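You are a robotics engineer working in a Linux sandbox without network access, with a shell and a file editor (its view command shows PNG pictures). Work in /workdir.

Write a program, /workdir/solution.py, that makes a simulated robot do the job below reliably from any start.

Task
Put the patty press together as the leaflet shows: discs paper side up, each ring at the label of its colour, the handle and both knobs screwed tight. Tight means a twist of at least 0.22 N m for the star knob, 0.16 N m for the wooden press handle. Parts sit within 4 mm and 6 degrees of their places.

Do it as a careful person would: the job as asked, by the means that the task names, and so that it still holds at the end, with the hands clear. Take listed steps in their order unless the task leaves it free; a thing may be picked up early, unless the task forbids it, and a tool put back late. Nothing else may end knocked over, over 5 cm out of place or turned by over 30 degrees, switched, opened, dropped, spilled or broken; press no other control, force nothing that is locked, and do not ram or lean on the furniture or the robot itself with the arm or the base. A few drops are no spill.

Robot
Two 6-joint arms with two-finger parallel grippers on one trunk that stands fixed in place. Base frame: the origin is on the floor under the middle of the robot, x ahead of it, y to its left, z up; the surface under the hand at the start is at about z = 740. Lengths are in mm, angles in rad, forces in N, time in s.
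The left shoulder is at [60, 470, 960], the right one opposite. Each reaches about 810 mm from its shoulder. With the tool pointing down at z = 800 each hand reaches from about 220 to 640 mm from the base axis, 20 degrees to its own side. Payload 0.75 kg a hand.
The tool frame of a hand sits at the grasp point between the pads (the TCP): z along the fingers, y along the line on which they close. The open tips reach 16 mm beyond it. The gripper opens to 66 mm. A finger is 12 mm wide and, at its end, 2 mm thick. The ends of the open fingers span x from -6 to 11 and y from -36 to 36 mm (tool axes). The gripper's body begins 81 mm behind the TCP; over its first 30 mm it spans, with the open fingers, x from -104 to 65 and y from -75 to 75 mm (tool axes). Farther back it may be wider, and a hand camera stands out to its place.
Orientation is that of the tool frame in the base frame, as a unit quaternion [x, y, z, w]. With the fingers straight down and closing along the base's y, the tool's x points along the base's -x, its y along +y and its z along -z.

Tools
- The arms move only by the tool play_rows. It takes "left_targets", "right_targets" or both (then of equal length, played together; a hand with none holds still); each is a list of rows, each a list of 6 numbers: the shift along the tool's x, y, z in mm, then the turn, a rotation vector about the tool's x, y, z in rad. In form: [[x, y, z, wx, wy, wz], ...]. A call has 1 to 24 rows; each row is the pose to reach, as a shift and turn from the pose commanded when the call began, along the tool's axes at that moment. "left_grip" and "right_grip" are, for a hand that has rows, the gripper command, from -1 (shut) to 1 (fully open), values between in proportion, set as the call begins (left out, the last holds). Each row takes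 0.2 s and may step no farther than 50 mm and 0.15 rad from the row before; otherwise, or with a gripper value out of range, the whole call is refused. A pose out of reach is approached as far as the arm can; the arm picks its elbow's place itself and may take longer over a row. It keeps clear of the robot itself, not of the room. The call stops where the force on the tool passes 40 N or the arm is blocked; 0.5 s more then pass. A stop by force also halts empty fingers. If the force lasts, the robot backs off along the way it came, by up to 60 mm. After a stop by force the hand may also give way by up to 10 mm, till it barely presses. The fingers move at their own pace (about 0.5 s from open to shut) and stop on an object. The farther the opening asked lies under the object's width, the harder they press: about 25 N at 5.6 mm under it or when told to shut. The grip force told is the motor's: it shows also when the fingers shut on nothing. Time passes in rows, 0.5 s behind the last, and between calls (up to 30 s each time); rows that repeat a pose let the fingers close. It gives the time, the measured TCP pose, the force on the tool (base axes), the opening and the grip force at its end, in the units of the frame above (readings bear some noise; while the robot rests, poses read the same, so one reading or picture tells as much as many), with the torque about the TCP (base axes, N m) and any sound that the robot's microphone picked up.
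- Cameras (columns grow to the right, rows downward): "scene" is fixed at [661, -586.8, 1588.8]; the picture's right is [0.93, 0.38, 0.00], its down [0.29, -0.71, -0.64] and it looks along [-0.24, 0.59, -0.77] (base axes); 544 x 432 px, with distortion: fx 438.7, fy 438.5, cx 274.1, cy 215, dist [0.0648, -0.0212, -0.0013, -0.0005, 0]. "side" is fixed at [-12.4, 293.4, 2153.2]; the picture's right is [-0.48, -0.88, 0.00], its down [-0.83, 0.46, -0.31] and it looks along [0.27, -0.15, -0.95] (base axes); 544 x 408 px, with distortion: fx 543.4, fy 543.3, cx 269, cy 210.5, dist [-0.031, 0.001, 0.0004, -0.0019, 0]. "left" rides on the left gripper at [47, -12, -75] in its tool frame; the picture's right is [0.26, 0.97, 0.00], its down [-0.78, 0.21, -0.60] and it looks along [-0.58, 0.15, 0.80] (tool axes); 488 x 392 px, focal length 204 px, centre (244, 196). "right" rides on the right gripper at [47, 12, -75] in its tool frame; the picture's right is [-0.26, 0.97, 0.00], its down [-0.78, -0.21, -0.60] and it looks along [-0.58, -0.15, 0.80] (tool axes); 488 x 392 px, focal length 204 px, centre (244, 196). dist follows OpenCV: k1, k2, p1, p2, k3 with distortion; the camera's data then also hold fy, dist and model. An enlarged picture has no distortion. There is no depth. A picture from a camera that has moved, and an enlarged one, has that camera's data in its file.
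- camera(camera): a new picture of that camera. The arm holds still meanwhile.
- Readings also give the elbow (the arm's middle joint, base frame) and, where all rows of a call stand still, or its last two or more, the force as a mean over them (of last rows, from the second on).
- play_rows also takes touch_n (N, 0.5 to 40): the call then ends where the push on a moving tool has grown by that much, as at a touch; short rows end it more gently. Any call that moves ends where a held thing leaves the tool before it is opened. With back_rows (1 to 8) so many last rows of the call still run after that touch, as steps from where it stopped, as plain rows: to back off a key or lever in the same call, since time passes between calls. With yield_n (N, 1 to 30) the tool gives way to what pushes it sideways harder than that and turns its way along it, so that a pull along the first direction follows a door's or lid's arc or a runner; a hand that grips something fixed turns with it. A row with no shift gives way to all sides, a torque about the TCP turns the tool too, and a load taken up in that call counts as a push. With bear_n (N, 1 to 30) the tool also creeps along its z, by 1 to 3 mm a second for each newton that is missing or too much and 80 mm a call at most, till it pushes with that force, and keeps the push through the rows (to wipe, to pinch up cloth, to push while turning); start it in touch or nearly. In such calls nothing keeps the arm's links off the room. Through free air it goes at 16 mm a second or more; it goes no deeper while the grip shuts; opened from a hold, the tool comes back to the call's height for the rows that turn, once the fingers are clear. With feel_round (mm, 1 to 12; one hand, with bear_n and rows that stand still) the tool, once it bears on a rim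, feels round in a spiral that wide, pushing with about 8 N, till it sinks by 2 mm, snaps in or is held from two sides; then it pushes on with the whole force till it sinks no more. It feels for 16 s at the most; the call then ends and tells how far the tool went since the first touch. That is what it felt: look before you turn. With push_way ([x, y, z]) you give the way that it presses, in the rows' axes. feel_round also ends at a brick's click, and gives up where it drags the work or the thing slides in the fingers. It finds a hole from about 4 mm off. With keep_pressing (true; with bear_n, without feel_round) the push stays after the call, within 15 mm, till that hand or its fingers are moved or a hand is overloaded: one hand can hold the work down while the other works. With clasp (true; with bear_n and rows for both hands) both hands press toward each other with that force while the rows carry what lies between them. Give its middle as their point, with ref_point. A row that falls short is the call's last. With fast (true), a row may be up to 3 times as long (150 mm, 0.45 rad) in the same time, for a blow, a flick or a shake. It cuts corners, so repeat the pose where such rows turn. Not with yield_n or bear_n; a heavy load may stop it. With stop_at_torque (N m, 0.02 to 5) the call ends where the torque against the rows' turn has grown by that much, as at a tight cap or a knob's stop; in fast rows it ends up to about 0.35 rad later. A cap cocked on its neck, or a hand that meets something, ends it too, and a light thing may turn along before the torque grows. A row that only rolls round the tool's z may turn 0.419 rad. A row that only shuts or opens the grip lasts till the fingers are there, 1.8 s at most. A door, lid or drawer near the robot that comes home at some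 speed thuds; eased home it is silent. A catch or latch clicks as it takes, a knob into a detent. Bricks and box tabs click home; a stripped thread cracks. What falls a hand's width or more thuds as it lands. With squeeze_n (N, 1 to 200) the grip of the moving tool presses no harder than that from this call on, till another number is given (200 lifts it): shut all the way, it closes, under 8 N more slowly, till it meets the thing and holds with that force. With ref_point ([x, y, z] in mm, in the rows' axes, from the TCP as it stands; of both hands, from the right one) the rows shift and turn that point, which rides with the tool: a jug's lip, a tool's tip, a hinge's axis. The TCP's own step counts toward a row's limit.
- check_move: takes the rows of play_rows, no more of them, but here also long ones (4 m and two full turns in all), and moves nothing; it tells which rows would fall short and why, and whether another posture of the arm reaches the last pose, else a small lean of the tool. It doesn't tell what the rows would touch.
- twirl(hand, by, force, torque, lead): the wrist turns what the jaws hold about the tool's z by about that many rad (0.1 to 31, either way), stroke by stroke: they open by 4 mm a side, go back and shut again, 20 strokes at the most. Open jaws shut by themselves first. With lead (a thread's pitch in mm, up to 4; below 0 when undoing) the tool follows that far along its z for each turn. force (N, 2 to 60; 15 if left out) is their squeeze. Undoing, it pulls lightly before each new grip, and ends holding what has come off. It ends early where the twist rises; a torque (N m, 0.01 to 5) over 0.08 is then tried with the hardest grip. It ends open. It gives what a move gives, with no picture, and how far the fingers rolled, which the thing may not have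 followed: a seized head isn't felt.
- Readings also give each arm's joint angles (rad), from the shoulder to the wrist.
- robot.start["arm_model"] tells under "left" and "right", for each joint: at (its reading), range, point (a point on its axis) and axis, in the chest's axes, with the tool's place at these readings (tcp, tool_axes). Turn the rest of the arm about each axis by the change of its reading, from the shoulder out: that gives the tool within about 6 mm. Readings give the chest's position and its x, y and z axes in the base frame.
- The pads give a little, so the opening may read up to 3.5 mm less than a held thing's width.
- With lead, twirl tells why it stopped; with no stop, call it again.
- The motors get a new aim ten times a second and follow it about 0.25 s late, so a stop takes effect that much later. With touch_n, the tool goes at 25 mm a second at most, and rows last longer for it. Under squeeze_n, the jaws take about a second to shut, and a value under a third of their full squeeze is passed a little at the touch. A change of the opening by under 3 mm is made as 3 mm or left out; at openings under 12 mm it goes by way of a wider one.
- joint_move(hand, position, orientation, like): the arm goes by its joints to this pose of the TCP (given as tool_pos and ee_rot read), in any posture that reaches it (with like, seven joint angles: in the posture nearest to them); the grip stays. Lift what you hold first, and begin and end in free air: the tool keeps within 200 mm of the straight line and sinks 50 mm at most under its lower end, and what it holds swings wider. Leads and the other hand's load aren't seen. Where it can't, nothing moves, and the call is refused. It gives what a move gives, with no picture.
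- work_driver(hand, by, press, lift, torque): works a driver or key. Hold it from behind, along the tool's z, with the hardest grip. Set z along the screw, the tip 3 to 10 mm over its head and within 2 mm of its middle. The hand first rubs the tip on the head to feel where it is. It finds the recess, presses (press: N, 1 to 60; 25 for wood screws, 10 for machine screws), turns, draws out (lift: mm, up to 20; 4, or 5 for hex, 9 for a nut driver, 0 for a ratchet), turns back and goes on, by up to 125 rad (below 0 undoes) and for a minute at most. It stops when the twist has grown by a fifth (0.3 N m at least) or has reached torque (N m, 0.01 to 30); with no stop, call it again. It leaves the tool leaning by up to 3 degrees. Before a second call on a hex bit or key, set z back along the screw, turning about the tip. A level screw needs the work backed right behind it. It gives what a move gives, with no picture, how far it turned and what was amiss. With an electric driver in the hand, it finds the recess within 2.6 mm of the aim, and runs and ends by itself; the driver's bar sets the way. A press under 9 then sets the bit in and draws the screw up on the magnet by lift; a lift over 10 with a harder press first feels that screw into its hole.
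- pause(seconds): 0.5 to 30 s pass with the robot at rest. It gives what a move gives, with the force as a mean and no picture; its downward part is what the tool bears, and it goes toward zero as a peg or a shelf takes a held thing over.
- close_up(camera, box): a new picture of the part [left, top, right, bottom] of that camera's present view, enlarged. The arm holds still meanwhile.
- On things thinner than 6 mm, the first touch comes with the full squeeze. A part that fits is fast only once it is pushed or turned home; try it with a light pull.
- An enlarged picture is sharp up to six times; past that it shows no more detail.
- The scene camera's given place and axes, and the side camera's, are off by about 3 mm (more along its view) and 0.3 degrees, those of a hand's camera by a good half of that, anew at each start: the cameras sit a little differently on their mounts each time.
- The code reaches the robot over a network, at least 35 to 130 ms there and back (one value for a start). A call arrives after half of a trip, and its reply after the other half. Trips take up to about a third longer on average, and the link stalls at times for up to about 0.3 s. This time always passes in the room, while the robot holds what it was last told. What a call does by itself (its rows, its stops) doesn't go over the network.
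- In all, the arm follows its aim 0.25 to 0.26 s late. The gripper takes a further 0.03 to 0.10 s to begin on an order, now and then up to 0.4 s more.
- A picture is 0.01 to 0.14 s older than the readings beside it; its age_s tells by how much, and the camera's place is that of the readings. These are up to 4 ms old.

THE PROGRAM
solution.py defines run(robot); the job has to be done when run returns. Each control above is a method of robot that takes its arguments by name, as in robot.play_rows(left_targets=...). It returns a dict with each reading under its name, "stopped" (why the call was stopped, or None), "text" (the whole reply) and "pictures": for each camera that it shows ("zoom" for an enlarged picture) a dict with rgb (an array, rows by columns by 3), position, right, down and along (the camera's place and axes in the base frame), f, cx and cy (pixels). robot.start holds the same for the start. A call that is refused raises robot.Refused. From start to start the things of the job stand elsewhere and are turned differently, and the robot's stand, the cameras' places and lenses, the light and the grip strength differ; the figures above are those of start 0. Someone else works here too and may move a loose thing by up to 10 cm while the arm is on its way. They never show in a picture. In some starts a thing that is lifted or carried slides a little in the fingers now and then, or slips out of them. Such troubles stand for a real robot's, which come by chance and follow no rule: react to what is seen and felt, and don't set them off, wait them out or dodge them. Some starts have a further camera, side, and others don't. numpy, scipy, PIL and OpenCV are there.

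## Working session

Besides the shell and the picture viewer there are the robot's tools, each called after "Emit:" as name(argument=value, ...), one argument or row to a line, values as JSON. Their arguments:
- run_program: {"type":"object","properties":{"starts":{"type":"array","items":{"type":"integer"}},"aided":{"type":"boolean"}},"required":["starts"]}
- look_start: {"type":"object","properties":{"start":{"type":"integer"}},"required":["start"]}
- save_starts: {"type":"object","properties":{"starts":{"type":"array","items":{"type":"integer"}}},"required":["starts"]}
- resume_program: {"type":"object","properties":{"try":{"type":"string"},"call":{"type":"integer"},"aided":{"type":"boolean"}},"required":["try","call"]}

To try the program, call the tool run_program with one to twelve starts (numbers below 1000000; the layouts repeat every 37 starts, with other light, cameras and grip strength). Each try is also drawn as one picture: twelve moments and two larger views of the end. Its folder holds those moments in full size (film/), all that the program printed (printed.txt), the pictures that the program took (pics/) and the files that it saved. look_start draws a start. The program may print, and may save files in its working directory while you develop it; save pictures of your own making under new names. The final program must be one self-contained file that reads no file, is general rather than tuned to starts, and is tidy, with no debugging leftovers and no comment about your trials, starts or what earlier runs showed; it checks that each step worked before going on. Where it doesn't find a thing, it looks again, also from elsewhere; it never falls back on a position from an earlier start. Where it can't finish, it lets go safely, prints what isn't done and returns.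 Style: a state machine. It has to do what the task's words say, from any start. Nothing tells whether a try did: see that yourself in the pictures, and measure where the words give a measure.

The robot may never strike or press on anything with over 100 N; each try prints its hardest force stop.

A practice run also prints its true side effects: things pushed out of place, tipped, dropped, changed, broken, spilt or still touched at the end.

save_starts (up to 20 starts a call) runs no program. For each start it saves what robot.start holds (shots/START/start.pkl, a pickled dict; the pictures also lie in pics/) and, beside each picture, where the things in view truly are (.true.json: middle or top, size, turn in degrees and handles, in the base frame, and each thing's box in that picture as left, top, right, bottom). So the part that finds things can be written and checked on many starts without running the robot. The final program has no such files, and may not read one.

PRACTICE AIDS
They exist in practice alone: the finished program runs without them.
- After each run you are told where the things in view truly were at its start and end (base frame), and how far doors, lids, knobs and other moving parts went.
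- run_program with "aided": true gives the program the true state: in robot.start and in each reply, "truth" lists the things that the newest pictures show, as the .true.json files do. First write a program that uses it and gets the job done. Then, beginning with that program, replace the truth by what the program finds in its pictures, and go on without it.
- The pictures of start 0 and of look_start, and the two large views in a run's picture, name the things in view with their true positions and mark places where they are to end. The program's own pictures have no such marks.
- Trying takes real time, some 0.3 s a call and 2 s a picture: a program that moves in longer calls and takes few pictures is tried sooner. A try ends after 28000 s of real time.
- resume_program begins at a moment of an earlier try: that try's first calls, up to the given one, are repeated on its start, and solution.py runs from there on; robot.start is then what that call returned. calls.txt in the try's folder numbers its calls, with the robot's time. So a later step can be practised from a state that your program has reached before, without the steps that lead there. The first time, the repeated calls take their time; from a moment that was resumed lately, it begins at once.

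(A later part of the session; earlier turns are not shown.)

```bash
cd /workdir && cat src/j_job.py | head -420
```

```text
# ---------------------------------------------------------------------------
# The job
# ---------------------------------------------------------------------------

class State(Enum):
    SURVEY = auto()     # look over the table with both hands' cameras
    CHOOSE = auto()     # take the leaflet's next step and plan a move for it
    SEARCH = auto()     # look for a missing part from other places
    APPROACH = auto()   # go over the part and see that it is still there
    GRASP = auto()
    CARRY = auto()
    INSERT = auto()
    SET_DOWN = auto()   # put the part on the table, for the other hand or another grip
    SCREW = auto()
    VERIFY = auto()     # see that the part sits in its place
    RECOVER = auto()    # get clear after trouble
    INSPECT = auto()    # see how the press stands after trouble
    FINISH = auto()     # let go, draw back and tell what isn't done
    END = auto()


PARK = (310, 480, 1020, 0, 0)
LOOKOUTS = ((360, 170, 960, -15, 18), (400, 120, 960, -42, -5), (420, 270, 970, -20, -18), (380, 400, 970, 0, -22))
MORE_LOOKOUTS = ((380, 90, 960, -55, 40), (330, 260, 1000, -25, 25), (380, 300, 1020, -10, 5))
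NUDGES = ((0, 0), (0, 0), (1.3, 0), (-1.3, 0), (0, 1.3), (0, -1.3))     # aims for the tries to put a part in
PITCH, STOP_TWIST = 1.5, 0.35
MOST = {"troubles": 8, "moves": 14, "searches": 2}                      # in one step


def station(hand, x, y, z, yaw, lean):
    """A pose that is given for the left hand, mirrored for the right one."""
    sign = 1 if hand.side == "left" else -1
    return pose((x, sign * y, z), pointing(sign * yaw * DEG, lean * DEG))


class Job:
    def __init__(self, robot):
        self.robot, self.calibration = robot, Calibration()
        self.hands = [Hand(robot, side, self.calibration) for side in ("right", "left")]
        self.world = World(self.calibration)
        self.hand = self.hands[0]                       # the one at work; the other is parked
        self.slot = self.thing = self.move = None       # the step, its part and the plan for it
        self.held = None                                # the part's pose in tool axes while it is held
        self.doubt = False                              # whether the press may not be as it is thought to be
        self.sought = set()                             # missing kinds of parts that have been searched for
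        self.spent = Counter()                          # in this step, of what MOST limits

    def run(self):
        state = State.SURVEY
        while state is not State.END:
            try:
                state = getattr(self, state.name.lower())()
            except (Trouble, self.robot.Refused) as trouble:
                print(f"{state.name.lower()} ({self.slot.name if self.slot else 'start'}): {trouble}")
                self.spent["troubles"] += 1
                if state is State.FINISH:
                    return
                hopeless = self.slot is None or self.spent["troubles"] > MOST["troubles"] + 2
                state = State.FINISH if hopeless else State.RECOVER

    # -- Moving ------------------------------------------------------------

    def outline(self):
        """Points of the working hand and what it holds, in tool axes."""
        load = [] if self.held is None else [apply(self.held, self.thing.kind.skin)]
        return np.vstack([GRIPPER_BODY, finger_skin(self.hand.width), *load])

    def travel(self, target):
        self.hand.follow(route(self.hand, target, self.world.room(), self.outline()))

    def work_with(self, hand):
        if hand is not self.hand:
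            self.travel(station(self.hand, *PARK))
            self.hand = hand

    def holds(self):
        return self.held is not None and self.thing.kind.fills(self.hand.width)

    def take_hold(self, kind):
        self.hand.grip(0)
        self.hand.relax()
        if not kind.fills(self.hand.width):
            raise Trouble(f"the fingers haven't got the {kind.name}")

    def let_go(self):
        """Opens the fingers and goes up to where the camera looks down on the part."""
        hand = self.hand
        hand.grip(np.clip(hand.width + 13, 30, OPEN))
        self.held = None
        hand.glide(*hover_over(hand.T, self.world.room(), self.outline()))

    def lift_out(self, height):
        """Raises the held part to a height over its place's entry, if it is lower."""
        gap = self.world.place_of(self.slot, self.slot.entry + height)[2, 3] - (self.hand.T @ self.held)[2, 3]
        if gap > 1:
            self.hand.rise(gap)

    def goal(self, height):
        """The pose that the held part is to have at a height over where it first meets its place."""
        if self.move.spot is not None:
            return shifted(self.move.spot, height * UP)
        return self.world.place_of(self.slot, self.slot.entry + height)

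    def tool_for(self, goal):
        """The planned pose of the tool, corrected so that the held part comes to lie at goal."""
        R = self.move.put.tool[:3, :3]
        R = rot(swing(R @ self.held[:3, 2], goal[:3, 2])) @ R
        if self.thing.kind is BAR:
            R = rot(wrap(2 * (heading(goal[:, 0]) - heading(R @ self.held[:3, 0]))) / 2 * UP) @ R
        return pose(goal[:3, 3] - R @ self.held[:3, 3], R)

    # -- Looking -----------------------------------------------------------

    def load(self):
        """What the hand holds, as something that hides other things."""
        return [] if self.held is None else [(self.thing.kind.shape, self.hand.T @ self.held, 2.0)]

    def look_round(self, fallen=False):
        """Takes a wide picture, notes what it shows of the base and the loose parts, and returns it."""
        hand, picture = self.hand, self.hand.look()
        self.world.track_base(hand, [picture], self.load())
        if self.held is not None:
            picture.cover(apply(hand.T @ self.held, self.thing.kind.skin))
        self.world.scan(hand, picture, fallen)
        return picture

    def see_base(self, pictures=None):
        """Measures where the base is, from a wide picture and any enlarged ones; False if it is hidden."""
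        hand, world = self.hand, self.world
        pictures = pictures or [hand.look()]
        sight = world.track_base(hand, pictures, self.load())
        if sight is not Sight.MISSED:
            return sight is Sight.SEEN
        self.calibration.loosen_base(5, 0.03)
        if world.track_base(hand, pictures[:1], self.load()) is Sight.SEEN or world.find_base(hand, pictures[0]):
            return True
        self.doubt = True
        raise Trouble("the base isn't where it was")

    def locate(self, kind, T, own, slot=None):
        """A part's pose from an enlarged picture; own is the covariance of where it was thought to be."""
        hand, others = self.hand, self.world.occluders(slot)
        for reach, astray in ((8, 0), (30, 8)):
            prior = self.calibration.expect(hand, T, own + scatter(astray, 0, 0, 0), slot is not None)
            fit = search([hand.look_closely(kind, T, 1.5 * reach)], kind.shape, prior, others, reach, kind.yaws)
            if fit.score >= kind.sure - 0.08 * (slot is not None) and fit.count >= 25:
                return self.calibration.learn(hand, prior, fit, slot is not None)
        raise Trouble(f"the {kind.name} isn't seen where it should be")

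    def see_held(self, target=()):
        """Measures how the part sits in the fingers; returns the picture, which also shows the target's points."""
        hand, kind = self.hand, self.thing.kind
        if not self.holds():
            raise Trouble(f"the {kind.name} isn't in the fingers")
        picture = hand.look_at(np.vstack([apply(self.held, kind.skin), *(apply(inv(hand.T), p) for p in target)]), 18)
        others = [(shape, inv(hand.T) @ T, margin) for shape, T, margin in self.world.occluders()]
        fit = search([picture], kind.shape, between_pads(kind, self.held), others, 5, kind.yaws)
        if fit.score < kind.sure + 0.2:
            slid = find_slid(picture, kind, self.held, others)
            fit = slid if slid.score > max(fit.score + 0.1, 0.55) and slid.count > fit.count else fit
        if fit.support > 0.45:
            self.held = fit.T
        elif self.move.spot is None:
            raise Trouble(f"the {kind.name} isn't made out in the fingers")
        return hand.placed(picture)

    def line_up(self, height):
        """Brings the held part to a height over its place and measures both from there."""
        hand, kind = self.hand, self.thing.kind
        for _ in range(3):
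            self.check_hold()
            hand.come_down_to(self.tool_for(self.goal(height)))
            close = self.see_held([apply(self.goal(-8), kind.skin[kind.skin[:, 2] < 1])])
            pictures = [hand.look(), close]
            self.see_base(pictures)
            if kind is HANDLE:
                self.world.track_stud(hand, pictures, self.load())
            miss = hand.miss(self.tool_for(self.goal(height)), self.held[:3, 3])
            if norm(miss[:2]) < 4 and norm(miss[3:]) < 0.05:
                return

    def check_hold(self):
        """Sees to it that a part that has slid in the fingers can still be put in."""
        slot, tool = self.slot, self.tool_for(self.world.place_of(self.slot))
        if (apart(tool, self.move.put.tool) > (8, 0.12)).any() and np.isinf(
                cost_of(self.hand, slot.kind, tool, self.world.room(), slot.entry - slot.seat + 12)):
            raise Trouble(f"the {slot.kind.name} has slid too far in the fingers")

    # -- States ------------------------------------------------------------

    def survey(self):
        """Goes round the lookouts till the base is found, which calibrates the arms, and then again to take stock."""
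        world = self.world
        for hand in self.hands:
            hand.relax()
            hand.sweep_to(station(hand, *PARK), width=OPEN)
        for lookouts in (LOOKOUTS, LOOKOUTS, MORE_LOOKOUTS, LOOKOUTS + MORE_LOOKOUTS):
            calibrated = world.has_base
            for hand in self.hands:
                for lookout in lookouts:
                    hand.sweep_to(station(hand, *lookout))
                    hand.measured = hand.measured or hand.find_mount()
                    picture = hand.look()
                    if world.has_base:
                        world.track_base(hand, [picture])
                    else:
                        world.find_base(hand, picture)
                    if calibrated:
                        world.ground.take_in(picture)
                        world.leaflet.take_in(picture)
                        world.scan(hand, picture)
                hand.sweep_to(station(hand, *PARK))
            if world.leaflet.T is not None:
                return State.CHOOSE
        raise Trouble("the base or the leaflet isn't found")

    def choose(self):
        world = self.world
        slot = self.slot if self.doubt else next((slot for slot in world.slots if not slot.done), None)
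        if slot is None:
            return State.FINISH
        if slot is not self.slot:
            self.slot, self.spent = slot, Counter()
            for hand in self.hands:
                hand.failures.clear()
        if self.spent["troubles"] > MOST["troubles"] or self.spent["moves"] > MOST["moves"]:
            return State.FINISH
        if self.doubt:
            return State.INSPECT
        self.spent["moves"] += 1
        if slot.filled:
            return State.SCREW
        self.sought &= set(world.missing())
        if self.sought != set(world.missing()):
            return State.SEARCH
        for thing in world.things if self.spent["moves"] < 4 else ():
            move = Move() if thing.kind is slot.kind else plan_clearing(world, self.hands, thing)
            if np.isfinite(move.cost):
                self.move, self.thing = move, thing
                return State.APPROACH
        things = [thing for thing in world.things if thing.kind is slot.kind]
        things = [thing for thing in things if thing.home is not None] or things
        move, thing = plan_best(world, self.hands, things, slot) if things else (Move(), None)
        if things and np.isinf(move.cost):
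            move, thing = plan_unblocking(world, self.hands, things)
        if np.isinf(move.cost):
            return State.SEARCH if self.spent["searches"] < MOST["searches"] else State.FINISH
        self.move, self.thing = move, thing
        return State.APPROACH

    def search(self):
        world = self.world
        self.spent["searches"] += 1
        self.sought = set(world.missing())
        low, high = world.ground.outline.min(0), world.ground.outline.max(0)
        points = [np.array([x, y, TABLE]) for x in np.linspace(low[0] + 50, high[0] - 130, 3)
                  for y in np.linspace(low[1] + 60, high[1] - 60, 6)]
        while points:
            point = points.pop(np.argmin([norm(point - self.hand.T[:3, 3]) for point in points]))
            hand = min(self.hands, key=lambda h: norm(point - h.link.shoulder))
            views = viewpoints(hand, point, world.room())
            if views:
                self.work_with(hand)
                self.travel(views[min(len(views), self.spent["searches"]) - 1])
                self.look_round(fallen=True)
            if self.sought - set(world.missing()):
                self.spent["searches"] = 0
                break
        return State.CHOOSE

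    def approach(self):
        pick, thing = self.move.pick, self.thing
        self.work_with(pick.hand)
        self.hand.grip(opening(thing.kind))
        planned = thing.middle
        self.travel(hover_over(pick.tool, self.world.room(), self.outline())[1])
        self.look_round(fallen=not thing.stands)
        if thing not in self.world.things or norm(thing.middle - planned) > 10:
            return State.CHOOSE
        pick.follow(thing.kind, thing.T)
        if np.isinf(cost_of(self.hand, thing.kind, pick.tool, self.world.room(thing), 30, 2)):
            return State.CHOOSE
        return State.GRASP

    def grasp(self):
        hand, thing, kind, pick = self.hand, self.thing, self.thing.kind, self.move.pick
        pad, loose = pad_of(kind), 0.004 if thing.stands and thing.home is None else 0.03
        gap = apply(thing.T, kind.skin)[:, 2].max() + 7 - apply(pick.tool, fingers(kind))[:, 2].min()
        for _ in range(3):
            hand.come_down_to(shifted(pick.tool, gap * UP))
            thing.T = self.locate(kind, resting(thing), scatter(4, 100 * loose, loose, 0.2))
            pick.follow(kind, resting(thing))
            miss = hand.miss(pick.tool, pad)
            if norm(miss[:2]) < 4 and norm(miss[3:]) < 0.06:
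                break
        if hand.lower(pick.tool, pad, 4.0) > 3:
            raise Trouble("the fingers don't get down beside the " + kind.name)
        self.take_hold(kind)
        self.world.things.remove(thing)
        self.held = between_pads(kind, inv(hand.T) @ thing.T).T
        hand.rise(32)
        if thing.home is not None:
            self.lift_out(18)
        self.see_held()
        return State.CARRY

    def carry(self):
        height = 70 if self.move.spot is not None or self.slot.entry < 50 else 40
        over = self.tool_for(self.goal(height))
        if self.move.spot is not None:
            self.travel(over)
            return State.SET_DOWN
        for T in base_views(self.world, self.hand, over, self.thing.kind, self.held)[:3]:
            self.travel(T)
            self.see_held()
            if self.see_base():
                if apart(T, over)[0] > 1:
                    self.travel(self.tool_for(self.goal(height)))
                return State.INSERT
        raise Trouble("the base is hidden from the camera")

    def insert(self):
        hand, slot, kind = self.hand, self.slot, self.thing.kind
        depth = 4 if slot.twist else slot.entry - slot.seat
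        for nudge in NUDGES:
            self.line_up(10)
            foot, mouth = self.held[:3, 3], self.goal(-min(depth, 5)) @ pose((*nudge, 0))
            above = hand.lower(self.tool_for(mouth), foot, 2.0, yaw_arm=POST_X * (kind is BAR))
            if above < DOWN and depth > 5:
                above = hand.lower(self.tool_for(self.goal(-depth)), foot, min(10.0, depth / 4), 6.0, guided=True)
            self.calibration.loosen_base(0.5, 0.003)
            hand.relax()
            if above < DOWN:
                break
            self.lift_out(18)
            self.see_held()
        else:
            raise Trouble(f"the {kind.name} doesn't go in")
        if not self.holds():
            raise Trouble(f"the {kind.name} isn't in the fingers")
        slot.height = slot.entry - 5 if slot.twist else slot.seat
        if slot.twist:
            hand.circle(hand.T, foot, -40 * DEG, 1.5)
        self.let_go()
        return State.SCREW if slot.twist else State.VERIFY

    def set_down(self):
        """Lets go only once the part is down on the table; where it came from is known to be free."""
        hand, world, kind, spot = self.hand, self.world, self.thing.kind, self.move.spot
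        self.see_held()
        picture = self.look_round()
        taken = is_taken(picture, kind, spot) or world.room().clearance(apply(self.goal(2), kind.skin), 0) < 2
        for _ in range(0 if taken and apart(spot, self.thing.table_pose)[0] > 1 else 2):
            hand.come_down_to(self.tool_for(self.goal(14)))
            self.see_held()
            above = hand.lower(self.tool_for(self.goal(-1)), self.held[:3, 3], 2.5)
            hand.relax()
            if above < 4.5:
                self.thing = Thing(kind, resting(Thing(kind, hand.T @ self.held)))
                world.things.append(self.thing)
                self.let_go()
                return State.CHOOSE
        world.barred.append(spot[:3, 3])
        raise Trouble(f"the spot for the {kind.name} isn't free")

    def screw(self):
        """Turns the part down stroke by stroke, till it is at its seat and takes more twist than is asked."""
        slot, kind, world = self.slot, self.slot.kind, self.world
        room, pad = world.room(), pad_of(kind)
        plans = [plan_strokes(hand, kind, world.place_of(slot), room) for hand in self.hands]
        strokes = min(plans, key=lambda plan: plan.cost + (plan.hand is not self.hand))
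        if np.isinf(strokes.cost):
            raise Trouble(f"no hand can turn the {kind.name}")
        self.work_with(hand := strokes.hand)
        hand.grip(opening(kind))
        T = world.place_of(slot, slot.height)
        self.travel(hover_over(upright(T[:3, 3], strokes.first) @ grasp(kind, strokes.lean), room, self.outline(), 45)[1])
        heights, running, firm, at = [], [], 0, None
        while firm < 2:
            self.see_base()
            T = self.locate(kind, T, scatter(0.6, 1.5 if heights else 4, 0.01, 0.3), slot)
            heights.append(T[2, 3] - self.calibration.base[2, 3])
            slot.height = float(np.clip(heights[-1], slot.seat, slot.entry))
            seated = heights[-1] < slot.seat + 2
            if norm(T[:2, 3] - world.place_of(slot)[:2, 3]) > 3:
                raise Trouble(f"the {kind.name} isn't on its thread")
            if descent(heights, 6 if seated else 10) < 0.5:
                if seated:
                    break       # the fingers slip at their full grip, which takes more twist than is asked
                hand.failures[strokes.lean] += 1
                raise Trouble(f"the {kind.name} doesn't go down on its thread")
            back = (strokes.first - heading(T[:, 0]) + 8 * DEG) % (60 * DEG) - 8 * DEG if kind is KNOB else 0.0
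            start, span = strokes.first - back, strokes.span - back
            tool = upright(world.place_of(slot, slot.height)[:3, 3], start) @ grasp(kind, strokes.lean)
            if at is None:
                hand.come_down_to(shifted(tool, 6 * UP))
            else:
                turn = (start - at + 0.5) % (2 * math.pi) - 0.5
                hand.circle(turned(tool, -turn * UP, apply(tool, pad)), pad, turn, -4, 0.125)
            hand.lower(tool, pad, 2.5)
            press = 4.0 if descent(heights, 3) < 0.4 and not seated else 1.5
            gently = heights[-1] < slot.seat + 0.7 + PITCH * span / (2 * math.pi)
            turn, twist = self.stroke(min(span, 1.14), press, 0.05) if gently else self.stroke(span, press, 0.11)
            if seated:
                firm = firm + 1 if twist - np.median(running or [STOP_TWIST]) > slot.twist else 0
            elif np.isfinite(twist):
                running.append(twist)
            hand.grip(opening(kind))
            at, T = start - turn, T @ upright((0, 0, -PITCH * turn / (2 * math.pi)), -turn)
        slot.tight = True
        self.let_go()
        return State.VERIFY

    def stroke(self, span, press, step):
        """Takes the part and turns it clockwise; returns the angle and the last twist, infinite at a firm stop."""
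        hand, kind = self.hand, self.slot.kind
        self.take_hold(kind)
        begin = hand.T
```

```bash
cd /workdir && sed -n 416,503p src/j_job.py; cat src/f_hand.py
```

```text
    def stroke(self, span, press, step):
        """Takes the part and turns it clockwise; returns the angle and the last twist, infinite at a firm stop."""
        hand, kind = self.hand, self.slot.kind
        self.take_hold(kind)
        begin = hand.T
        try:
            twist = hand.circle(begin, pad_of(kind), -span, press + PITCH * span / (2 * math.pi), step,
                                stop_at_torque=STOP_TWIST)
        except Stopped as stop:
            if "torque" not in str(stop):
                raise
            twist = math.inf
        self.calibration.loosen_base(0.5, 0.003)
        return (heading(begin[:, 1]) - heading(hand.T[:, 1]) + 0.3) % (2 * math.pi) - 0.3, twist

    def verify(self):
        slot, world = self.slot, self.world
        self.see_base()
        T = self.locate(slot.kind, world.place_of(slot), scatter(1.5, 2, 0.03, 0.02 if slot.kind is BAR else 0.3), slot)
        if world.height_in(slot, T) is None:
            raise Trouble(f"the {slot.kind.name} doesn't sit in its place")
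        return State.CHOOSE

    def recover(self):
        """Takes a held part back to where it was picked up; else gets clear and looks round."""
        hand, world, thing = self.hand, self.world, self.thing
        hand.relax()
        if self.move is not None and not self.slot.filled:
            hand.failures[self.move.pick.lean] += 1
        if self.holds() and not self.slot.filled:
            if self.move.spot is None:
                self.lift_out(18)
            self.move = plan_return(world, thing, self.move.pick)
            return State.CARRY
        self.doubt = self.doubt or self.held is not None or self.slot.filled
        if self.doubt:
            self.calibration.loosen_base(6, 0.04)
        self.let_go()
        if thing in world.things:
            world.things.remove(thing)
            self.doubt = self.doubt or thing.home is not None
        self.look_round(fallen=True)
        return State.CHOOSE

    def inspect(self):
        """Looks down on the step's place, for the base and for a part that lies in that place or askew on it."""
        slot, world, room = self.slot, self.world, self.world.room()
        place = world.place_of(slot)[:3, 3]
        views = [(hand, tool) for hand in sorted(self.hands, key=lambda hand: hand is not self.hand)
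                 for tool in viewpoints(hand, place, room)[:4]]
        for hand, tool in views[self.spent["inspections"] % 2::2][:3]:
            self.work_with(hand)
            self.travel(tool)
            self.spent["inspections"] += 1
            T = world.find_on_press(hand, slot) if self.see_base() else None
            if T is not None:
                slot.height = world.height_in(slot, T)
                if not slot.filled:
                    slot.tight = False
                    world.things.append(Thing(slot.kind, T, home=self.thing.table_pose))
                break
            self.look_round(fallen=True)
            if not slot.filled and slot.kind not in world.missing():
                break
        self.doubt = False
        return State.CHOOSE

    def finish(self):
        hand, undone = self.hand, [slot.name for slot in self.world.slots if not slot.done]
        print("Not done: " + ", ".join(undone) if undone else "The press is put together.")
        if self.slot is None:
            return State.END
        if self.holds():
            hand.lower(shifted(hand.T, (TABLE - hand.T[2, 3]) * UP), self.held[:3, 3], 5.0, guided=True)
            hand.relax()
        if hand.squeeze > 2 or self.held is not None:
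            self.let_go()
        self.travel(station(hand, *PARK))
        return State.END


def descent(heights, strokes):
    """How far a part has gone down in so many last strokes; infinite if there were fewer."""
    return heights[-1 - strokes] - heights[-1] if len(heights) > strokes else math.inf


def run(robot):
    Job(robot).run()


# ---------------------------------------------------------------------------
# Calibration: a Kalman filter over both arms' errors and the place of the base
# ---------------------------------------------------------------------------

class Calibration:
    """Each arm has lasting joint offsets, offsets that change with its posture, and an offset of the tool."""

    LASTING = np.array([14, 8, 8, 35, 25, 50]) / 1000
    PASSING = np.array([1.5, 2.5, 2.5, 6, 6, 5]) / 1000
    TOOL = np.array([0.8, 0.8, 0.8, 0.004, 0.004, 0.004])
    FLOOR = scatter(0.12, 0.12, 0.0008, 0.0008)
    ARMS = {"left": slice(0, 18), "right": slice(18, 36)}
    BASE = slice(36, 39)

    def __init__(self):
        arm = np.r_[self.LASTING, self.PASSING, self.TOOL]
        self.x, self.P = np.zeros(39), np.diag(np.r_[arm, arm, 0, 0, 0] ** 2)

    def offsets(self, side):
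        lasting, passing, tool = self.x[self.ARMS[side]].reshape(3, 6)
        return lasting + passing, changed(np.eye(4), tool)

    def travel(self, side, angle):
        """Forgets what holds only near a posture, as the joints turn by angle."""
        keep, renew = np.ones(39), np.zeros(39)
        rows = np.arange(39)[self.ARMS[side]][6:12]
        keep[rows] = math.exp(-angle / 0.8 - 0.01)
        renew[rows] = (1 - keep[rows] ** 2) * self.PASSING ** 2
        self.x, self.P = keep * self.x, self.P * np.outer(keep, keep) + np.diag(renew)

    @property
    def base(self):
        x, y, yaw = self.x[self.BASE]
        return upright((x, y, TABLE + PLATE), yaw)

    def put_base(self, T, side, yaw):
        self.x[self.BASE] = T[0, 3], T[1, 3], heading(T[:, 0])
        self.P[self.BASE], self.P[:, self.BASE] = 0, 0
        self.loosen_base(side, yaw)

    def loosen_base(self, side, yaw):
        self.P[self.BASE, self.BASE] += np.diag(np.square([side, side, yaw]))

    def slopes(self, hand, T, on_base):
        """How the pose at which a hand's camera finds a thing changes with the state."""
        H = np.zeros((6, 39))
        joints = hand.link.slopes(hand.q + self.offsets(hand.side)[0])
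        tool = np.kron(np.eye(2), hand.T[:3, :3])
        H[:, self.ARMS[hand.side]] = -lever(T[:3, 3] - hand.T[:3, 3]) @ np.hstack([joints, joints, tool])
        if on_base:
            H[:, self.BASE] = lever(T[:3, 3] - self.base[:3, 3])[:, [0, 1, 5]]
        return H

    def expect(self, hand, T, own, on_base=False):
        """Where the camera should find a thing at T whose own pose has the covariance own."""
        H = self.slopes(hand, T, on_base)
        return Fit(T, H @ self.P @ H.T + own + self.FLOOR)

    def learn(self, hand, prior, fit, on_base=False):
        """Takes in a fit that was made from an expected pose; returns the thing's pose in the room."""
        seen = inv(hand.T) @ fit.T
        gain = self.P @ self.slopes(hand, prior.T, on_base).T @ np.linalg.inv(prior.spread)
        self.x = self.x + gain @ fit.moved
        kept = np.linalg.inv(np.linalg.inv(prior.spread) + np.linalg.inv(
            np.linalg.inv(np.linalg.inv(fit.spread) - np.linalg.inv(prior.spread) * 0.999) + self.FLOOR))
        self.P = self.P - gain @ (prior.spread - kept) @ gain.T
        return hand.T @ seen


# ---------------------------------------------------------------------------
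# A hand with its camera
# ---------------------------------------------------------------------------

OPEN = 66.0
DOWN = 2.2      # so little above its aim, a tool counts as down


class Trouble(Exception):
    """A step didn't work."""


class Stopped(Trouble):
    """The robot ended a move early."""


class Hand:
    """Moves by joint angles. Each joint sags and sticks within a band of lags, so the commands lead by that much."""

    # The band's middle and half width in mrad, each as a constant and per mm that the joint lifts the tool in a radian.
    SAG = np.array([[0, -4, -4.1, 0, -1, 0], [0, 0.031, 0.009, 0.054, 0.025, 0]]) / 1000
    STICK = np.array([[1.8, 4, 5.4, 2.8, 3.7, 2.6], [0, -0.0175, 0, 0, 0, 0]]) / 1000
    LEAST = np.array([0.6, 1.0, 1.5, 2.0, 2.0, 2.0]) / 1000     # a joint doesn't turn back for less
    STEERING = np.array([1.0, 0, 0, 1.5, 3.0, 3.0])             # shares of the joints in small corrections
    NOISE, ENCODER = np.array([0.15, 0.15, 0.15, 0.002, 0.002, 0.002]), 0.0005

    def __init__(self, robot, side, calibration):
        self.robot, self.side, self.calibration = robot, side, calibration
        self.link = Linkage(robot.start, side)
        self.mount, self.measured = camera_mount(side), False
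        self.q = self.link.angles(robot.start[side + "_joint angles"])
        self.take(robot.start)
        self.command, self.sense = self.q.copy(), np.zeros(6)    # sense: the way that each joint turned last
        self.failures = Counter()                                # of each lean, in the present step

    def take(self, reply):
        read = pose(reply[self.side + "_tool_pos"], Rotation.from_quat(reply[self.side + "_ee_rot"]).as_matrix())
        before, q = self.q, self.link.angles(reply[self.side + "_joint angles"])
        slopes = self.link.slopes(q) / self.NOISE[:, None]
        miss = change(self.link.forward(q), read) / self.NOISE
        self.q = q + np.linalg.solve(slopes.T @ slopes + np.eye(6) / self.ENCODER ** 2, slopes.T @ miss)
        self.calibration.travel(self.side, norm(self.q - before))
        self.width, self.squeeze = reply[self.side + "_gripper_width"], reply[self.side + "_grasp_force"]
        self.force, self.torque = (np.array(reply[self.side + key]) for key in ("_ft_force", "_wrist_torque"))
        self.reply = reply

    def pose_at(self, q):
        offsets, tool = self.calibration.offsets(self.side)
        return self.link.forward(q + offsets) @ tool

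    def angles_for(self, T):
        offsets, tool = self.calibration.offsets(self.side)
        return self.link.inverse(T @ inv(tool)) - offsets

    @property
    def T(self):
        """The true pose of the tool, as far as it is known."""
        return self.pose_at(self.q)

    def lag(self, q, sense):
        weights = np.stack([np.ones(6), self.link.slopes(q)[2]])
        return ((self.SAG + sense * self.STICK) * weights).sum(0)

    def anchor(self, command):
        """Sets the joints' commands outright, which clears the error that rows add up."""
        T = self.link.forward(command)
        try:
            self.take(self.robot.joint_move(hand=self.side, position=T[:3, 3].tolist(),
                                            orientation=Rotation.from_matrix(T[:3, :3]).as_quat().tolist(),
                                            like=list(self.reply[self.side + "_joint angles"])))
            self.command = command
        except self.robot.Refused:
            self.send([command] * 2)

    def relax(self):
        """Puts each joint's command in the middle of its band, so that the tool presses on nothing."""
        self.sense = np.zeros(6)
        self.anchor(self.q + self.lag(self.q, self.sense))

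    def send(self, commands, width=None, **options):
        """Plays commanded joint angles as rows."""
        if width is not None:
            options[self.side + "_grip"] = float(np.clip(2 * width / OPEN - 1, -1, 1))
        steps = []
        for a, b in zip([self.command, *commands], commands):
            parts = (apart(self.link.forward(a), self.link.forward(b)) / (44, 0.135)).max()
            steps += list(np.linspace(a, b, int(parts) + 2)[1:])
        for first in range(0, len(steps), 24):
            back, batch = inv(self.link.forward(self.command)), steps[first:first + 24]
            rows = [change(np.eye(4), back @ self.link.forward(q)).tolist() for q in batch]
            self.take(self.robot.play_rows(**{self.side + "_targets": rows}, **options))
            self.command = batch[-1]
            if stop := self.reply["stopped"]:
                self.relax()
                raise Stopped(stop)

    def commands_for(self, postures):
        """Yields for each posture the commands that lead to it; joints that turn back first take up their slack."""
        at, command = self.q, self.command
        extra = np.clip(command - at - self.lag(at, self.sense), -0.05, 0.05)
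        for q in postures:
            onward = np.sign(q - at) == self.sense
            turns = ~onward & (np.abs(q - at) > self.LEAST)
            self.sense = np.where(turns, np.sign(q - at), self.sense)
            lag = self.lag(q, self.sense) + extra
            slack = [np.where(turns, at + lag, command)] if turns[1:3].any() else []
            at = np.where(onward | turns, q, at)
            command = at + lag
            yield slack + [command]

    def follow(self, postures, **options):
        """Goes through postures in one flowing move; returns the torque on the tool at its end."""
        steps = list(self.commands_for(postures))
        for slack in steps[0][:-1]:     # not as a row: a stop on torque takes its axis from the first row
            self.anchor(slack)
        self.send([commands[-1] for commands in steps + steps[-1:]], **options)
        torque = self.torque
        self.relax()
        return torque

    def step_through(self, postures):
        """Goes through postures that lie close together one by one, which is more exact."""
        for q, commands in zip(postures, self.commands_for(postures)):
            for command in commands:
                self.anchor(command)
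                if self.reply["stopped"] or (command is commands[-1] and apart(self.pose_at(q), self.T)[0] > 18):
                    self.relax()
                    raise Stopped("the hand is held up")

    def line(self, start, end, step=20.0):
        """The postures along a straight line."""
        distance, angle = apart(start, end)
        count = max(1, math.ceil(max(distance / step, angle / 0.08)))
        return [self.angles_for(between(start, end, (k + 1) / count)) for k in range(count)]

    def arc(self, start, end, step=28.0):
        """The postures between two poses as each joint turns evenly."""
        first, last, count = self.angles_for(start), self.angles_for(end), 1
        while True:
            postures = np.linspace(first, last, count + 1)
            poses = [self.link.forward(q) for q in postures]
            if all(d < step and a < step / 280 for d, a in map(apart, poses, poses[1:])):
                return list(postures[1:])
            count += 1 + count // 4

    def glide(self, *stops):
        """Goes along straight lines."""
        self.step_through([q for pair in zip((self.T, *stops), stops) for q in self.line(*pair)])

    def sweep_to(self, T, **options):
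        self.follow(self.arc(self.T, T), **options)

    def rise(self, height):
        self.glide(shifted(self.T, height * UP))

    def circle(self, start, point, angle, sink, step=0.1, **options):
        """Turns from the pose start about the vertical through a point (tool axes) and sinks meanwhile.

        Returns the torque about the vertical at the end.
        """
        count, pivot = math.ceil(abs(angle) / step), apply(start, point)
        return self.follow([self.angles_for(shifted(turned(start, share * angle * UP, pivot), -share * sink * UP))
                            for share in np.arange(1, count + 1) / count], **options)[2]

    def miss(self, T, point):
        """The shift of a point (tool axes) and the turn that the tool lacks to the pose T."""
        return change(self.T @ pose(point), T @ pose(point))

    def steer(self, T, point, drop, yaw_arm=0.0):
        """Goes down by drop and meanwhile brings a point (tool axes) over where it is at the pose T.

        yaw_arm is the distance from the point at which a turn about the vertical matters.
        """
        miss = self.miss(T, point)
        if norm(miss[:2]) > 2.2 or norm(miss[3:5]) > 0.022 or abs(miss[5]) > 0.05:
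            self.step_through([self.angles_for(shifted(T, -(miss[2] + drop) * UP))])
            return
        rows = np.eye(6)[[0, 1, 5]] * np.array([[1], [1], [max(yaw_arm, 10)]])
        slopes = lever(self.T[:3, :3] @ point) @ self.link.slopes(self.q) * self.STEERING
        shares = np.linalg.lstsq(rows @ slopes, rows @ miss * (0.7, 0.7, 0.7 * (yaw_arm > 0)), rcond=None)[0]
        drop = max(drop + slopes[2] @ shares, 0.3 * drop)
        self.step_through([self.angles_for(shifted(self.T, -drop * UP)) + self.STEERING * shares])

    def come_down_to(self, T):
        """Goes to a pose from straight above."""
        self.glide(shifted(T, max(8.0, self.T[2, 3] - T[2, 3] - 10) * UP), T)

    def lower(self, T, point, stride, give=3.5, guided=False, yaw_arm=0.0):
        """Steps down to T till the tool is held up by give; returns how far above T a point (tool axes) ends.

        If guided, the tool keeps to the upright line that it is on. Held up early, it eases off and tries once more.
        """
        for eased in (False, True):
            above, behind = -self.miss(T, point)[2], 0.0
            while above > 0.6 and behind < give:
                drop = min(stride, max(above, 1.5))
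                self.steer(self.T if guided else T, point, drop, yaw_arm)
                before, above = above, -self.miss(T, point)[2]
                short = drop - (before - above)
                behind = behind + short if short > 0.4 * drop else 0.0
            if above < DOWN or eased:
                return above
            self.relax()

    def grip(self, width):
        self.send([self.command] * 4, width)

    def picture(self, data):
        """A picture of this hand's camera, placed in tool axes and with the fingers masked."""
        picture = Picture(data, self.mount)
        for hull in finger_hulls(self.width):
            picture.cover(hull)
        return picture

    def look(self):
        """A wide picture, placed in the room."""
        return self.placed(self.picture(self.robot.camera(camera=self.side)["pictures"][self.side]))

    def look_at(self, points, border=12):
        """An enlarged picture round points, all in tool axes."""
        local = apply(inv(self.mount), points)
        pixels = WIDE_SIZE / 2 + WIDE_F * local[:, :2] / np.maximum(local[:, 2:], 10)
        low, high = np.clip([pixels.min(0) - border, pixels.max(0) + border], 0, WIDE_SIZE)
        half = WIDE_SIZE / 2 * np.clip(((high - low) / WIDE_SIZE).max(), 0.18, 1)
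        middle = np.clip((low + high) / 2, half, WIDE_SIZE - half)
        box = [int(v) for v in np.r_[middle - half, middle + half]]
        return self.picture(self.robot.close_up(camera=self.side, box=box)["pictures"]["zoom"])

    def look_closely(self, kind, T, border=12):
        """An enlarged picture of a part in the room."""
        return self.placed(self.look_at(apply(inv(self.T) @ T, kind.skin), border))

    def placed(self, picture):
        picture.place = self.T @ self.mount
        return picture

    def find_mount(self):
        """Measures where the camera sits, from the open fingertips; False if they aren't made out."""
        shape = fingertip_shape(self.width)
        picture = self.look_at([(x, y, z) for x in (-14, 16) for y in (-44, 44) for z in (0, 16)])
        picture.covered[:] = 0
        prior = Fit(np.eye(4), scatter(1.6, 1.6, 0.003, 0.003))
        starts = sweep(picture, shape, [pose(depth * self.mount[:3, 2]) for depth in (-6, -3, 0, 3, 6)], 24, most=6)
        fit = max((refine([picture], shape, prior, T, reach=8) for T in starts), key=lambda f: f.support, default=prior)
        if fit.support > 0.85:
            self.mount = inv(fit.T) @ self.mount
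        return fit.support > 0.85
```

```bash
cd /workdir && cat src/h_world.py
```

```text
# ---------------------------------------------------------------------------
# What is known of the table
# ---------------------------------------------------------------------------

@dataclass(eq=False)
class Thing:
    """A loose part."""
    kind: Kind
    T: np.ndarray
    merit: float = 1.0          # how well it was seen
    home: np.ndarray = None     # for a part that lies askew on the press, its former pose on the table

    @property
    def middle(self):
        return apply(self.T, (0, 0, self.kind.height / 2))

    @property
    def stands(self):
        return self.T[2, 2] > 0.9

    @property
    def fallen(self):
        return not self.stands and self.kind in (SLEEVE, SPRING)

    @property
    def table_pose(self):
        return resting(self) if self.home is None else self.home

    def ways_round(self):
        """The poses that it may be taken to have: a fallen sleeve or spring is the same from both ends."""
        return [self.T] + [self.T @ pose(self.kind.height * UP, rot(math.pi * EX))] * self.fallen

    def like(self, other):
        """Its pose, if it may be the other one seen anew; else None."""
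        if self.kind is other.kind and norm(self.middle - other.middle) < 15:
            return next((T for T in self.ways_round() if T[:3, 2] @ other.T[:3, 2] > math.cos(12 * DEG)), None)
        return None

    def overlaps(self, other):
        a, b = (thing.T @ pose((0, 0, thing.kind.height / 2)) for thing in (self, other))
        spines = [apply(T, np.linspace(-140, 140, 29)[:, None] * EX * (thing.kind is BAR))[:, :2]
                  for T, thing in ((a, self), (b, other))]
        return norm(spines[0][:, None] - spines[1], axis=2).min() < max(0.8 * (self.kind.radius + other.kind.radius), 22)


def lying(kind):
    """The pose of a part on its side at the origin, for those that can lie."""
    rise = 8.5 * DEG if kind is HANDLE else 0.0
    height = 16.3 if kind is HANDLE else kind.radius
    return pose((0, 0, TABLE + height), rot((math.pi / 2 - rise) * EY)) @ pose((0, 0, -kind.height / 2))


def resting(thing):
    """The nearest pose in which a part rests."""
    kind, T = thing.kind, thing.T
    if thing.home is not None:
        return T
    if thing.stands:
        return upright((*T[:2, 3], TABLE), heading(T[:, 0]))
    return upright((*thing.middle[:2], 0), heading(T[:, 2])) @ lying(kind)


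def rests(kind, fallen):
    """Ways in which a part may be met with: pose, turns about the vertical, height of its plainest edges."""
    yaws = {BAR: np.arange(0, 180, 3) * DEG, KNOB: KNOB.yaws}.get(kind, (0.0,))
    standing = (pose((0, 0, TABLE)), yaws, TABLE + kind.rim)
    on_side = (lying(kind), np.arange(0, 360 if kind is HANDLE else 180, 15) * DEG, TABLE + kind.radius)
    if kind is HANDLE:
        return [on_side, standing]
    return [standing, on_side] if fallen and kind in (SLEEVE, SPRING) else [standing]


def on_table(picture, thing):
    """Whether the picture has the part's colour on it and the bare table round it."""
    kind, T = thing.kind, thing.T
    if not kind.may_show(np.median(colours_at(picture, kind.skin, kind.shape, T), axis=0)):
        return False
    shadow = apply(T, kind.skin)[:, :2]
    ways = np.array([level(angle)[:2] for angle in np.arange(0, 360, 10) * DEG])
    fringe = np.c_[shadow[(shadow @ ways.T).argmax(0)] + 7 * ways, np.full(len(ways), TABLE)]
    if kind is BAR:
        fringe = apply(T, [(x, y, 0) for x in range(-150, 151, 15) for y in (-24, 24)])
    return is_table(colours_at(picture, apply(inv(T), fringe), kind.shape, T)).mean() > 0.42


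def sightings(picture, kinds, fallen):
    """The parts of these kinds that a wide picture shows on the table, best first."""
    found = []
    for kind in kinds:
        coarse, score, shown = (2.0, 0.85, 0.25) if kind is BAR else (1.0, 0.75, 0.5)
        for rest, yaws, height in rests(kind, fallen):
            starts = guesses(picture, kind.far, rest, yaws, height, 30, coarse, 0.2)
            for T in [T for T in starts if on_table(picture, Thing(kind, T))][:6]:
                fit = refine([picture], kind.far, Fit(T, scatter(3, 2, 0.01, 0.08)), None, (), 4 * coarse)
                sharp = picture.f / norm(fit.T[:3, 3] - picture.place[:3, 3])
                thing = Thing(kind, fit.T, fit.score ** 3 * fit.shown * math.sqrt(sharp))
                if fit.score > score and fit.shown > shown and on_table(picture, thing):
                    found.append(thing)
    return sorted(found, key=lambda thing: -thing.merit)


@dataclass(eq=False)
class Slot:
    """A place in the press. Heights are those of the part's foot over the plate."""
    name: str
    kind: Kind
    x: float
    entry: float            # where the part first meets what takes it
    seat: float             # where it ends
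    twist: float = 0.0      # N m from which it is tight, if it is screwed
    height: float = None    # where the part is; None while the place is empty
    aside: tuple = (0, 0)   # how far the place lies from its middle, for the play of the bar
    tight: bool = False

    @property
    def filled(self):
        return self.height is not None

    @property
    def done(self):
        return self.filled and (self.tight or not self.twist)


def leaflet_steps():
    pins = [(f"at the {colour} label", x) for colour, x in LABEL_X.items()]
    posts = [("on the red side's post", -POST_X), ("on the green side's post", POST_X)]
    return ([Slot("disc " + where, DISC, x, PIN_TOP, 0) for where, x in pins]
            + [Slot(kind.name, kind, LABEL_X[colour], 9, 0) for colour, kind in RINGS.items()]
            + [Slot("follower " + where, FOLLOWER, x, 26, 9) for where, x in pins]
            + [Slot("sleeve " + where, SLEEVE, x, POST_TOP, 0) for where, x in posts]
            + [Slot("bar", BAR, 0, POST_TOP, 46), Slot("handle", HANDLE, 0, 70, 57.5, 0.16)]
            + [Slot("spring " + where, SPRING, x, POST_TOP, 58) for where, x in posts]
            + [Slot("knob " + where, KNOB, x, POST_TOP, 88, 0.22) for where, x in posts])


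class Room:
    """A map of how high things stand, in several copies that are widened by growing margins."""

    CELL, MARGINS = 2.0, np.array([2, 4, 8, 14, 22])
    STAND_FRONT, STAND_TOP, NEIGHBOURS = 184.0, 840.0, 105.0

    def __init__(self, clouds, outline):
        self.size = ((REGION[1] - REGION[0]) / self.CELL).astype(int)
        heights = np.full(self.size, TABLE, np.float32)
        points = np.vstack(clouds)
        np.maximum.at(heights, self.cells(points), points[:, 2])
        x, y = (low + self.CELL * np.arange(count) for low, count in zip(REGION[0], self.size))
        heights[x < self.STAND_FRONT] = self.STAND_TOP
        heights[:, (y < outline[:, 1].min() - self.NEIGHBOURS) | (y > outline[:, 1].max() + self.NEIGHBOURS)] = TABLE + 130
        self.maps = np.array([cv2.dilate(heights, cv2.getStructuringElement(cv2.MORPH_ELLIPSE, (m + 1, m + 1)))
                              for m in self.MARGINS.tolist()])

    def cells(self, points):
        return tuple(np.clip(np.round((points[:, :2] - REGION[0]) / self.CELL).astype(int), 0, self.size - 1).T)

    def clearance(self, points, upward=1.0):
        """The widest margin that all points keep: sideways, and by the share `upward` also above things."""
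        rows, columns = self.cells(points)
        free = (points[:, 2] >= self.maps[:, rows, columns] + upward * self.MARGINS[:, None]).all(1)
        return int((self.MARGINS * free).max())


class Sight(Enum):
    SEEN = auto()
    HIDDEN = auto()     # too little of the thing's place is in view
    MISSED = auto()     # the place is in view, but the thing isn't


class World:
    def __init__(self, calibration):
        self.calibration, self.leaflet, self.ground = calibration, Leaflet(), Ground()
        self.things, self.slots, self.has_base = [], leaflet_steps(), False
        self.barred = []        # points of the table that turned out not to be free

    def place_of(self, slot, height=None):
        return self.calibration.base @ pose(np.r_[slot.aside, slot.seat if height is None else height] + slot.x * EX)

    def assembled(self, without=None):
        return [(slot.kind, self.place_of(slot, slot.height)) for slot in self.slots
                if slot.filled and slot is not without]

    def occluders(self, without=None):
        return [(POSTS, self.calibration.base, -0.3)] + [(kind.shape, T, 1.0) for kind, T in self.assembled(without)]

    def wanted(self):
        """The kinds of the parts that aren't in the press yet, one entry for each part."""
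        return [slot.kind for slot in self.slots if not slot.filled]

    def missing(self):
        wanted = self.wanted()
        return [kind for kind in dict.fromkeys(wanted) if sum(t.kind is kind for t in self.things) < wanted.count(kind)]

    def room_of(self, solids):
        clouds = [apply(T, kind.skin) for kind, T in [(BASE, self.calibration.base), *solids]]
        return Room(clouds + [apply(self.leaflet.T, Leaflet.SKIN)], self.ground.outline)

    def room(self, without=None):
        return self.room_of(self.assembled() + [(thing.kind, thing.T) for thing in self.things if thing is not without])

    def later_room(self, kind):
        """The room as it will be at the last step for a kind of part, without the loose parts."""
        last = max(k for k, slot in enumerate(self.slots) if slot.kind is kind)
        return self.room_of([(slot.kind, self.place_of(slot)) for slot in self.slots[:last]])

    def find_base(self, hand, picture):
        """Looks for the base all over a wide picture; True if it is found."""
        fits, back, yaws = [], inv(self.calibration.base), np.arange(0, 360, 4) * DEG
        for guess in guesses(picture, BASE.shape, pose((0, 0, TABLE + PLATE)), yaws, TABLE + PLATE, 8, 2.2, 0.15):
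            for T in (guess, guess @ upright((0, -16, 0), math.pi)):
                others = [(shape, T @ back @ place, margin) for shape, place, margin in self.occluders()]
                prior = self.calibration.expect(hand, T, scatter(8, 0.2, 0.001, 0.06))
                fits.append(refine([picture], BASE.shape, prior, None, others, 10))
        best = max(fits, key=lambda fit: fit.support * fit.count, default=None)
        if best is None or best.support < 0.72 or best.count < 100:
            return False
        self.calibration.put_base(best.T, 10, 0.05)
        self.has_base = True
        return self.track_base(hand, [picture]) is Sight.SEEN

    def track_base(self, hand, pictures, others=()):
        """Corrects the calibration by the base, if the pictures show it near where it is expected."""
        prior = self.calibration.expect(hand, self.calibration.base, scatter(0.01, 0.2, 0.001, 0.0001), True)
        others, camera = self.occluders() + list(others), pictures[0].place
        if np.trace(prior.spread[3:, 3:]) > 0.03 ** 2:
            starts = [turned(prior.T, roll * DEG * camera[:3, 2], camera[:3, 3]) for roll in (-6, -3, 0, 3, 6)]
            fit, least = search(pictures, BASE.shape, prior, others, 30, starts=starts), 50
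        else:
            fit = search(pictures, BASE.shape, prior, others, 10)
            least = 8 if apart(prior.T, fit.T)[0] < 2.5 else 20
        if fit.support < (0.7 if fit.count > 80 else 0.88) or fit.count < least:
            return Sight.MISSED if fit.count > 100 * fit.support else Sight.HIDDEN
        self.calibration.learn(hand, prior, fit, True)
        for picture in pictures:
            hand.placed(picture)
        return Sight.SEEN

    def base_in_view(self, hand, tool, load):
        """How many of the base's edge points the camera would see from a pose of the tool."""
        picture = hand.picture(BLANK)
        picture.place = tool @ hand.mount
        return Outline(picture, BASE.shape, self.calibration.base, self.occluders() + load).weight.sum()

    def track_stud(self, hand, pictures, others):
        """Measures where the bar holds its stud, for the handle."""
        bar, handle = (slot for slot in self.slots if slot.kind in (BAR, HANDLE))
        prior = self.calibration.expect(hand, self.place_of(bar), scatter(0.7, 0.3, 0.003, 0.005), True)
        fit = search(pictures, BAR.shape, prior, self.occluders(bar) + others, 5)
        if fit.score > BAR.sure and fit.count > 40:
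            T = self.calibration.learn(hand, prior, fit, True)
            bar.aside = handle.aside = np.clip(apply(inv(self.calibration.base), T[:3, 3])[:2], -2, 2)

    def find_on_press(self, hand, slot):
        """The pose of a slot's part, if an enlarged picture shows it in or near its place."""
        kind, others = slot.kind, self.occluders(slot)
        heights = np.linspace(slot.seat, slot.entry, 2 + int(slot.entry - slot.seat) // 14)
        places = [self.place_of(slot, height) for height in heights]
        picture = hand.placed(hand.look_at(np.vstack([apply(inv(hand.T) @ T, kind.skin) for T in places]), 45))
        tilts = np.array([(0, 0, 0), (1, 0, 0), (-1, 0, 0), (0, 1, 0), (0, -1, 0)]) * (0.06 if kind is BAR else 0.2)
        askew = sweep(picture, kind.shape, [T @ pose(R=rot(tilt)) for T in places for tilt in tilts],
                      40 * picture.f / WIDE_F, others, 8)
        best, beat = None, kind.sure
        for starts, spread, reach, doubt in ((places, scatter(1.5, 3, 0.02, 0.3), 6, 0.0),
                                             (askew, scatter(4, 6, 0.15, 0.3), 4, 0.08)):
            for T in starts:
                fit = search([picture], kind.shape, Fit(T, spread), others, reach, kind.yaws)
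                tinted = kind.may_show(colours_at(picture, kind.skin, kind.shape, fit.T, others)).mean()
                if fit.score - doubt > beat and fit.count > 25 and fit.shown > 0.35 and tinted > 0.26:
                    best, beat = fit.T, fit.score - doubt
        return best

    def height_in(self, slot, T):
        """The height at which a part at T sits in a slot; None if it doesn't."""
        off = inv(self.place_of(slot)) @ T
        highest = slot.entry - slot.seat - 1 if slot.twist else 3.2
        if norm(off[:2, 3]) > 3.2 or off[2, 3] > highest or off[2, 2] < math.cos(5.5 * DEG):
            return None
        return slot.seat + max(0.0, off[2, 3]) * (slot.twist > 0)

    def mask(self, picture):
        """Masks the press and the leaflet."""
        base = self.calibration.base
        picture.cover(apply(base, BASE.skin[BASE.skin[:, 2] <= 0]))
        for sign in (-1, 1):
            picture.cover(apply(base, [(sign * POST_X + x, y, z) for x in (-6, 6) for y in (-6, 6) for z in (0, POST_TOP)]))
        for kind, T in self.assembled():
            picture.cover(apply(T, kind.skin))
        if self.leaflet.T is not None:
            picture.cover(apply(self.leaflet.T, Leaflet.SHAPE.edges(None)[:, :3]))

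    def may_be(self, thing):
        """Whether there is room on the table for a part where it seems to be."""
        return not self.leaflet.covers(thing.middle) and (not thing.fallen or self.ground.depth(thing.middle) > 4)

    def scan(self, hand, picture, fallen=False):
        """Brings the list of loose parts up to date with a wide picture that the hand has just taken."""
        self.mask(picture)
        self.things = [thing for thing in self.things if not is_gone(picture, thing) and self.may_be(thing)]
        seen, met = list(filter(self.may_be, sightings(picture, dict.fromkeys(self.wanted()), fallen))), []
        for new in seen:
            if any(new.overlaps(thing) for thing in met):
                continue
            met.append(new)
            if self.twin_of(new) is None:
                rivals = [rival for rival in self.things + seen if rival.home is None and rival.overlaps(new)]
                new = confirmed(hand, new, rivals)
            if new is None:
                continue
            known = self.twin_of(new)
            if known is None:
                self.things = [thing for thing in self.things if not thing.overlaps(new)] + [new]
            elif new.merit > 0.8 * known.merit:
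                known.T, known.merit = resting(Thing(new.kind, new.like(known))), new.merit

    def twin_of(self, new):
        """The known part that a sighting is taken for, if there is no doubt."""
        known = [thing for thing in self.things if thing.overlaps(new)]
        return known[0] if len(known) == 1 and new.like(known[0]) is not None else None


def is_gone(picture, thing):
    """Whether a picture has the bare table where a part was."""
    if picture.shows(picture.project(apply(thing.T, thing.kind.skin))).mean() < 0.35:
        return False
    colours = colours_at(picture, thing.kind.skin, thing.kind.shape, thing.T)
    return (is_table(colours, 1.0) & ~thing.kind.may_show(colours)).mean() > 0.8


def is_taken(picture, kind, T):
    """Whether a picture has something else than the table where a part is to rest."""
    pixels = picture.project(apply(T, kind.skin) * (1, 1, 0) + TABLE * UP)
    pixels = pixels[picture.shows(pixels)]
    return len(pixels) > 30 and is_table(colours_in(picture, pixels[None]), 1.0).mean() < 0.8


def confirmed(hand, thing, rivals):
    """The one of some overlapping sightings that an enlarged picture bears out, if any."""
    picture, found = hand.look_closely(thing.kind, thing.T), []
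    for rival in rivals[:5]:
        kind, sure = rival.kind, rival.kind.sure + 0.08 * rival.fallen
        for turn in range(-45, 46, 15) if rival.fallen and kind is SPRING else [0]:
            prior = Fit(turned(rival.T, turn * DEG * UP, rival.middle), scatter(4, 3, 0.015, 0.15))
            fit = search([picture], kind.shape, prior, (), 4, kind.yaws)
            if fit.score >= sure:
                found.append((fit.score * fit.shown ** 0.5 / sure, Thing(kind, resting(Thing(kind, fit.T)), rival.merit)))
    return max(found, key=lambda pair: pair[0])[1] if found else None


def between_pads(kind, held):
    """What is known of a held part's pose in tool axes: the pads keep it in their middle."""
    M = lever(-kind.grip * held[:3, 2])
    return Fit(shifted(held, -apply(held, kind.grip * UP)[1] * EY),
               M @ np.diag(np.square([1.2, 0.15 if kind is BAR else 0.6, 1.2, 0.03, 0.03, 0.03])) @ M.T)


def find_slid(picture, kind, held, others):
    """The best fit of a part that may have slid and swung between the pads; all in tool axes."""
    pad, sliding = np.array([2.0, 0, 9]), np.diag(np.square([4, 0.5, 4, 0.02, 0.12, 0.02]))
    swung = [turned(held, angle * DEG * EY, pad) for angle in range(-40, 41, 8)]
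    starts = [shifted(T, depth * UP) for T in swung for depth in (-5, 0, 6)]
    fits = [refine([picture], kind.shape, Fit(T, sliding), None, others, 10)
            for T in sweep(picture, kind.shape, starts, 18 * picture.f / WIDE_F, others, 6)]
    return max(fits, key=lambda fit: fit.count, default=Fit(held, sliding))
```

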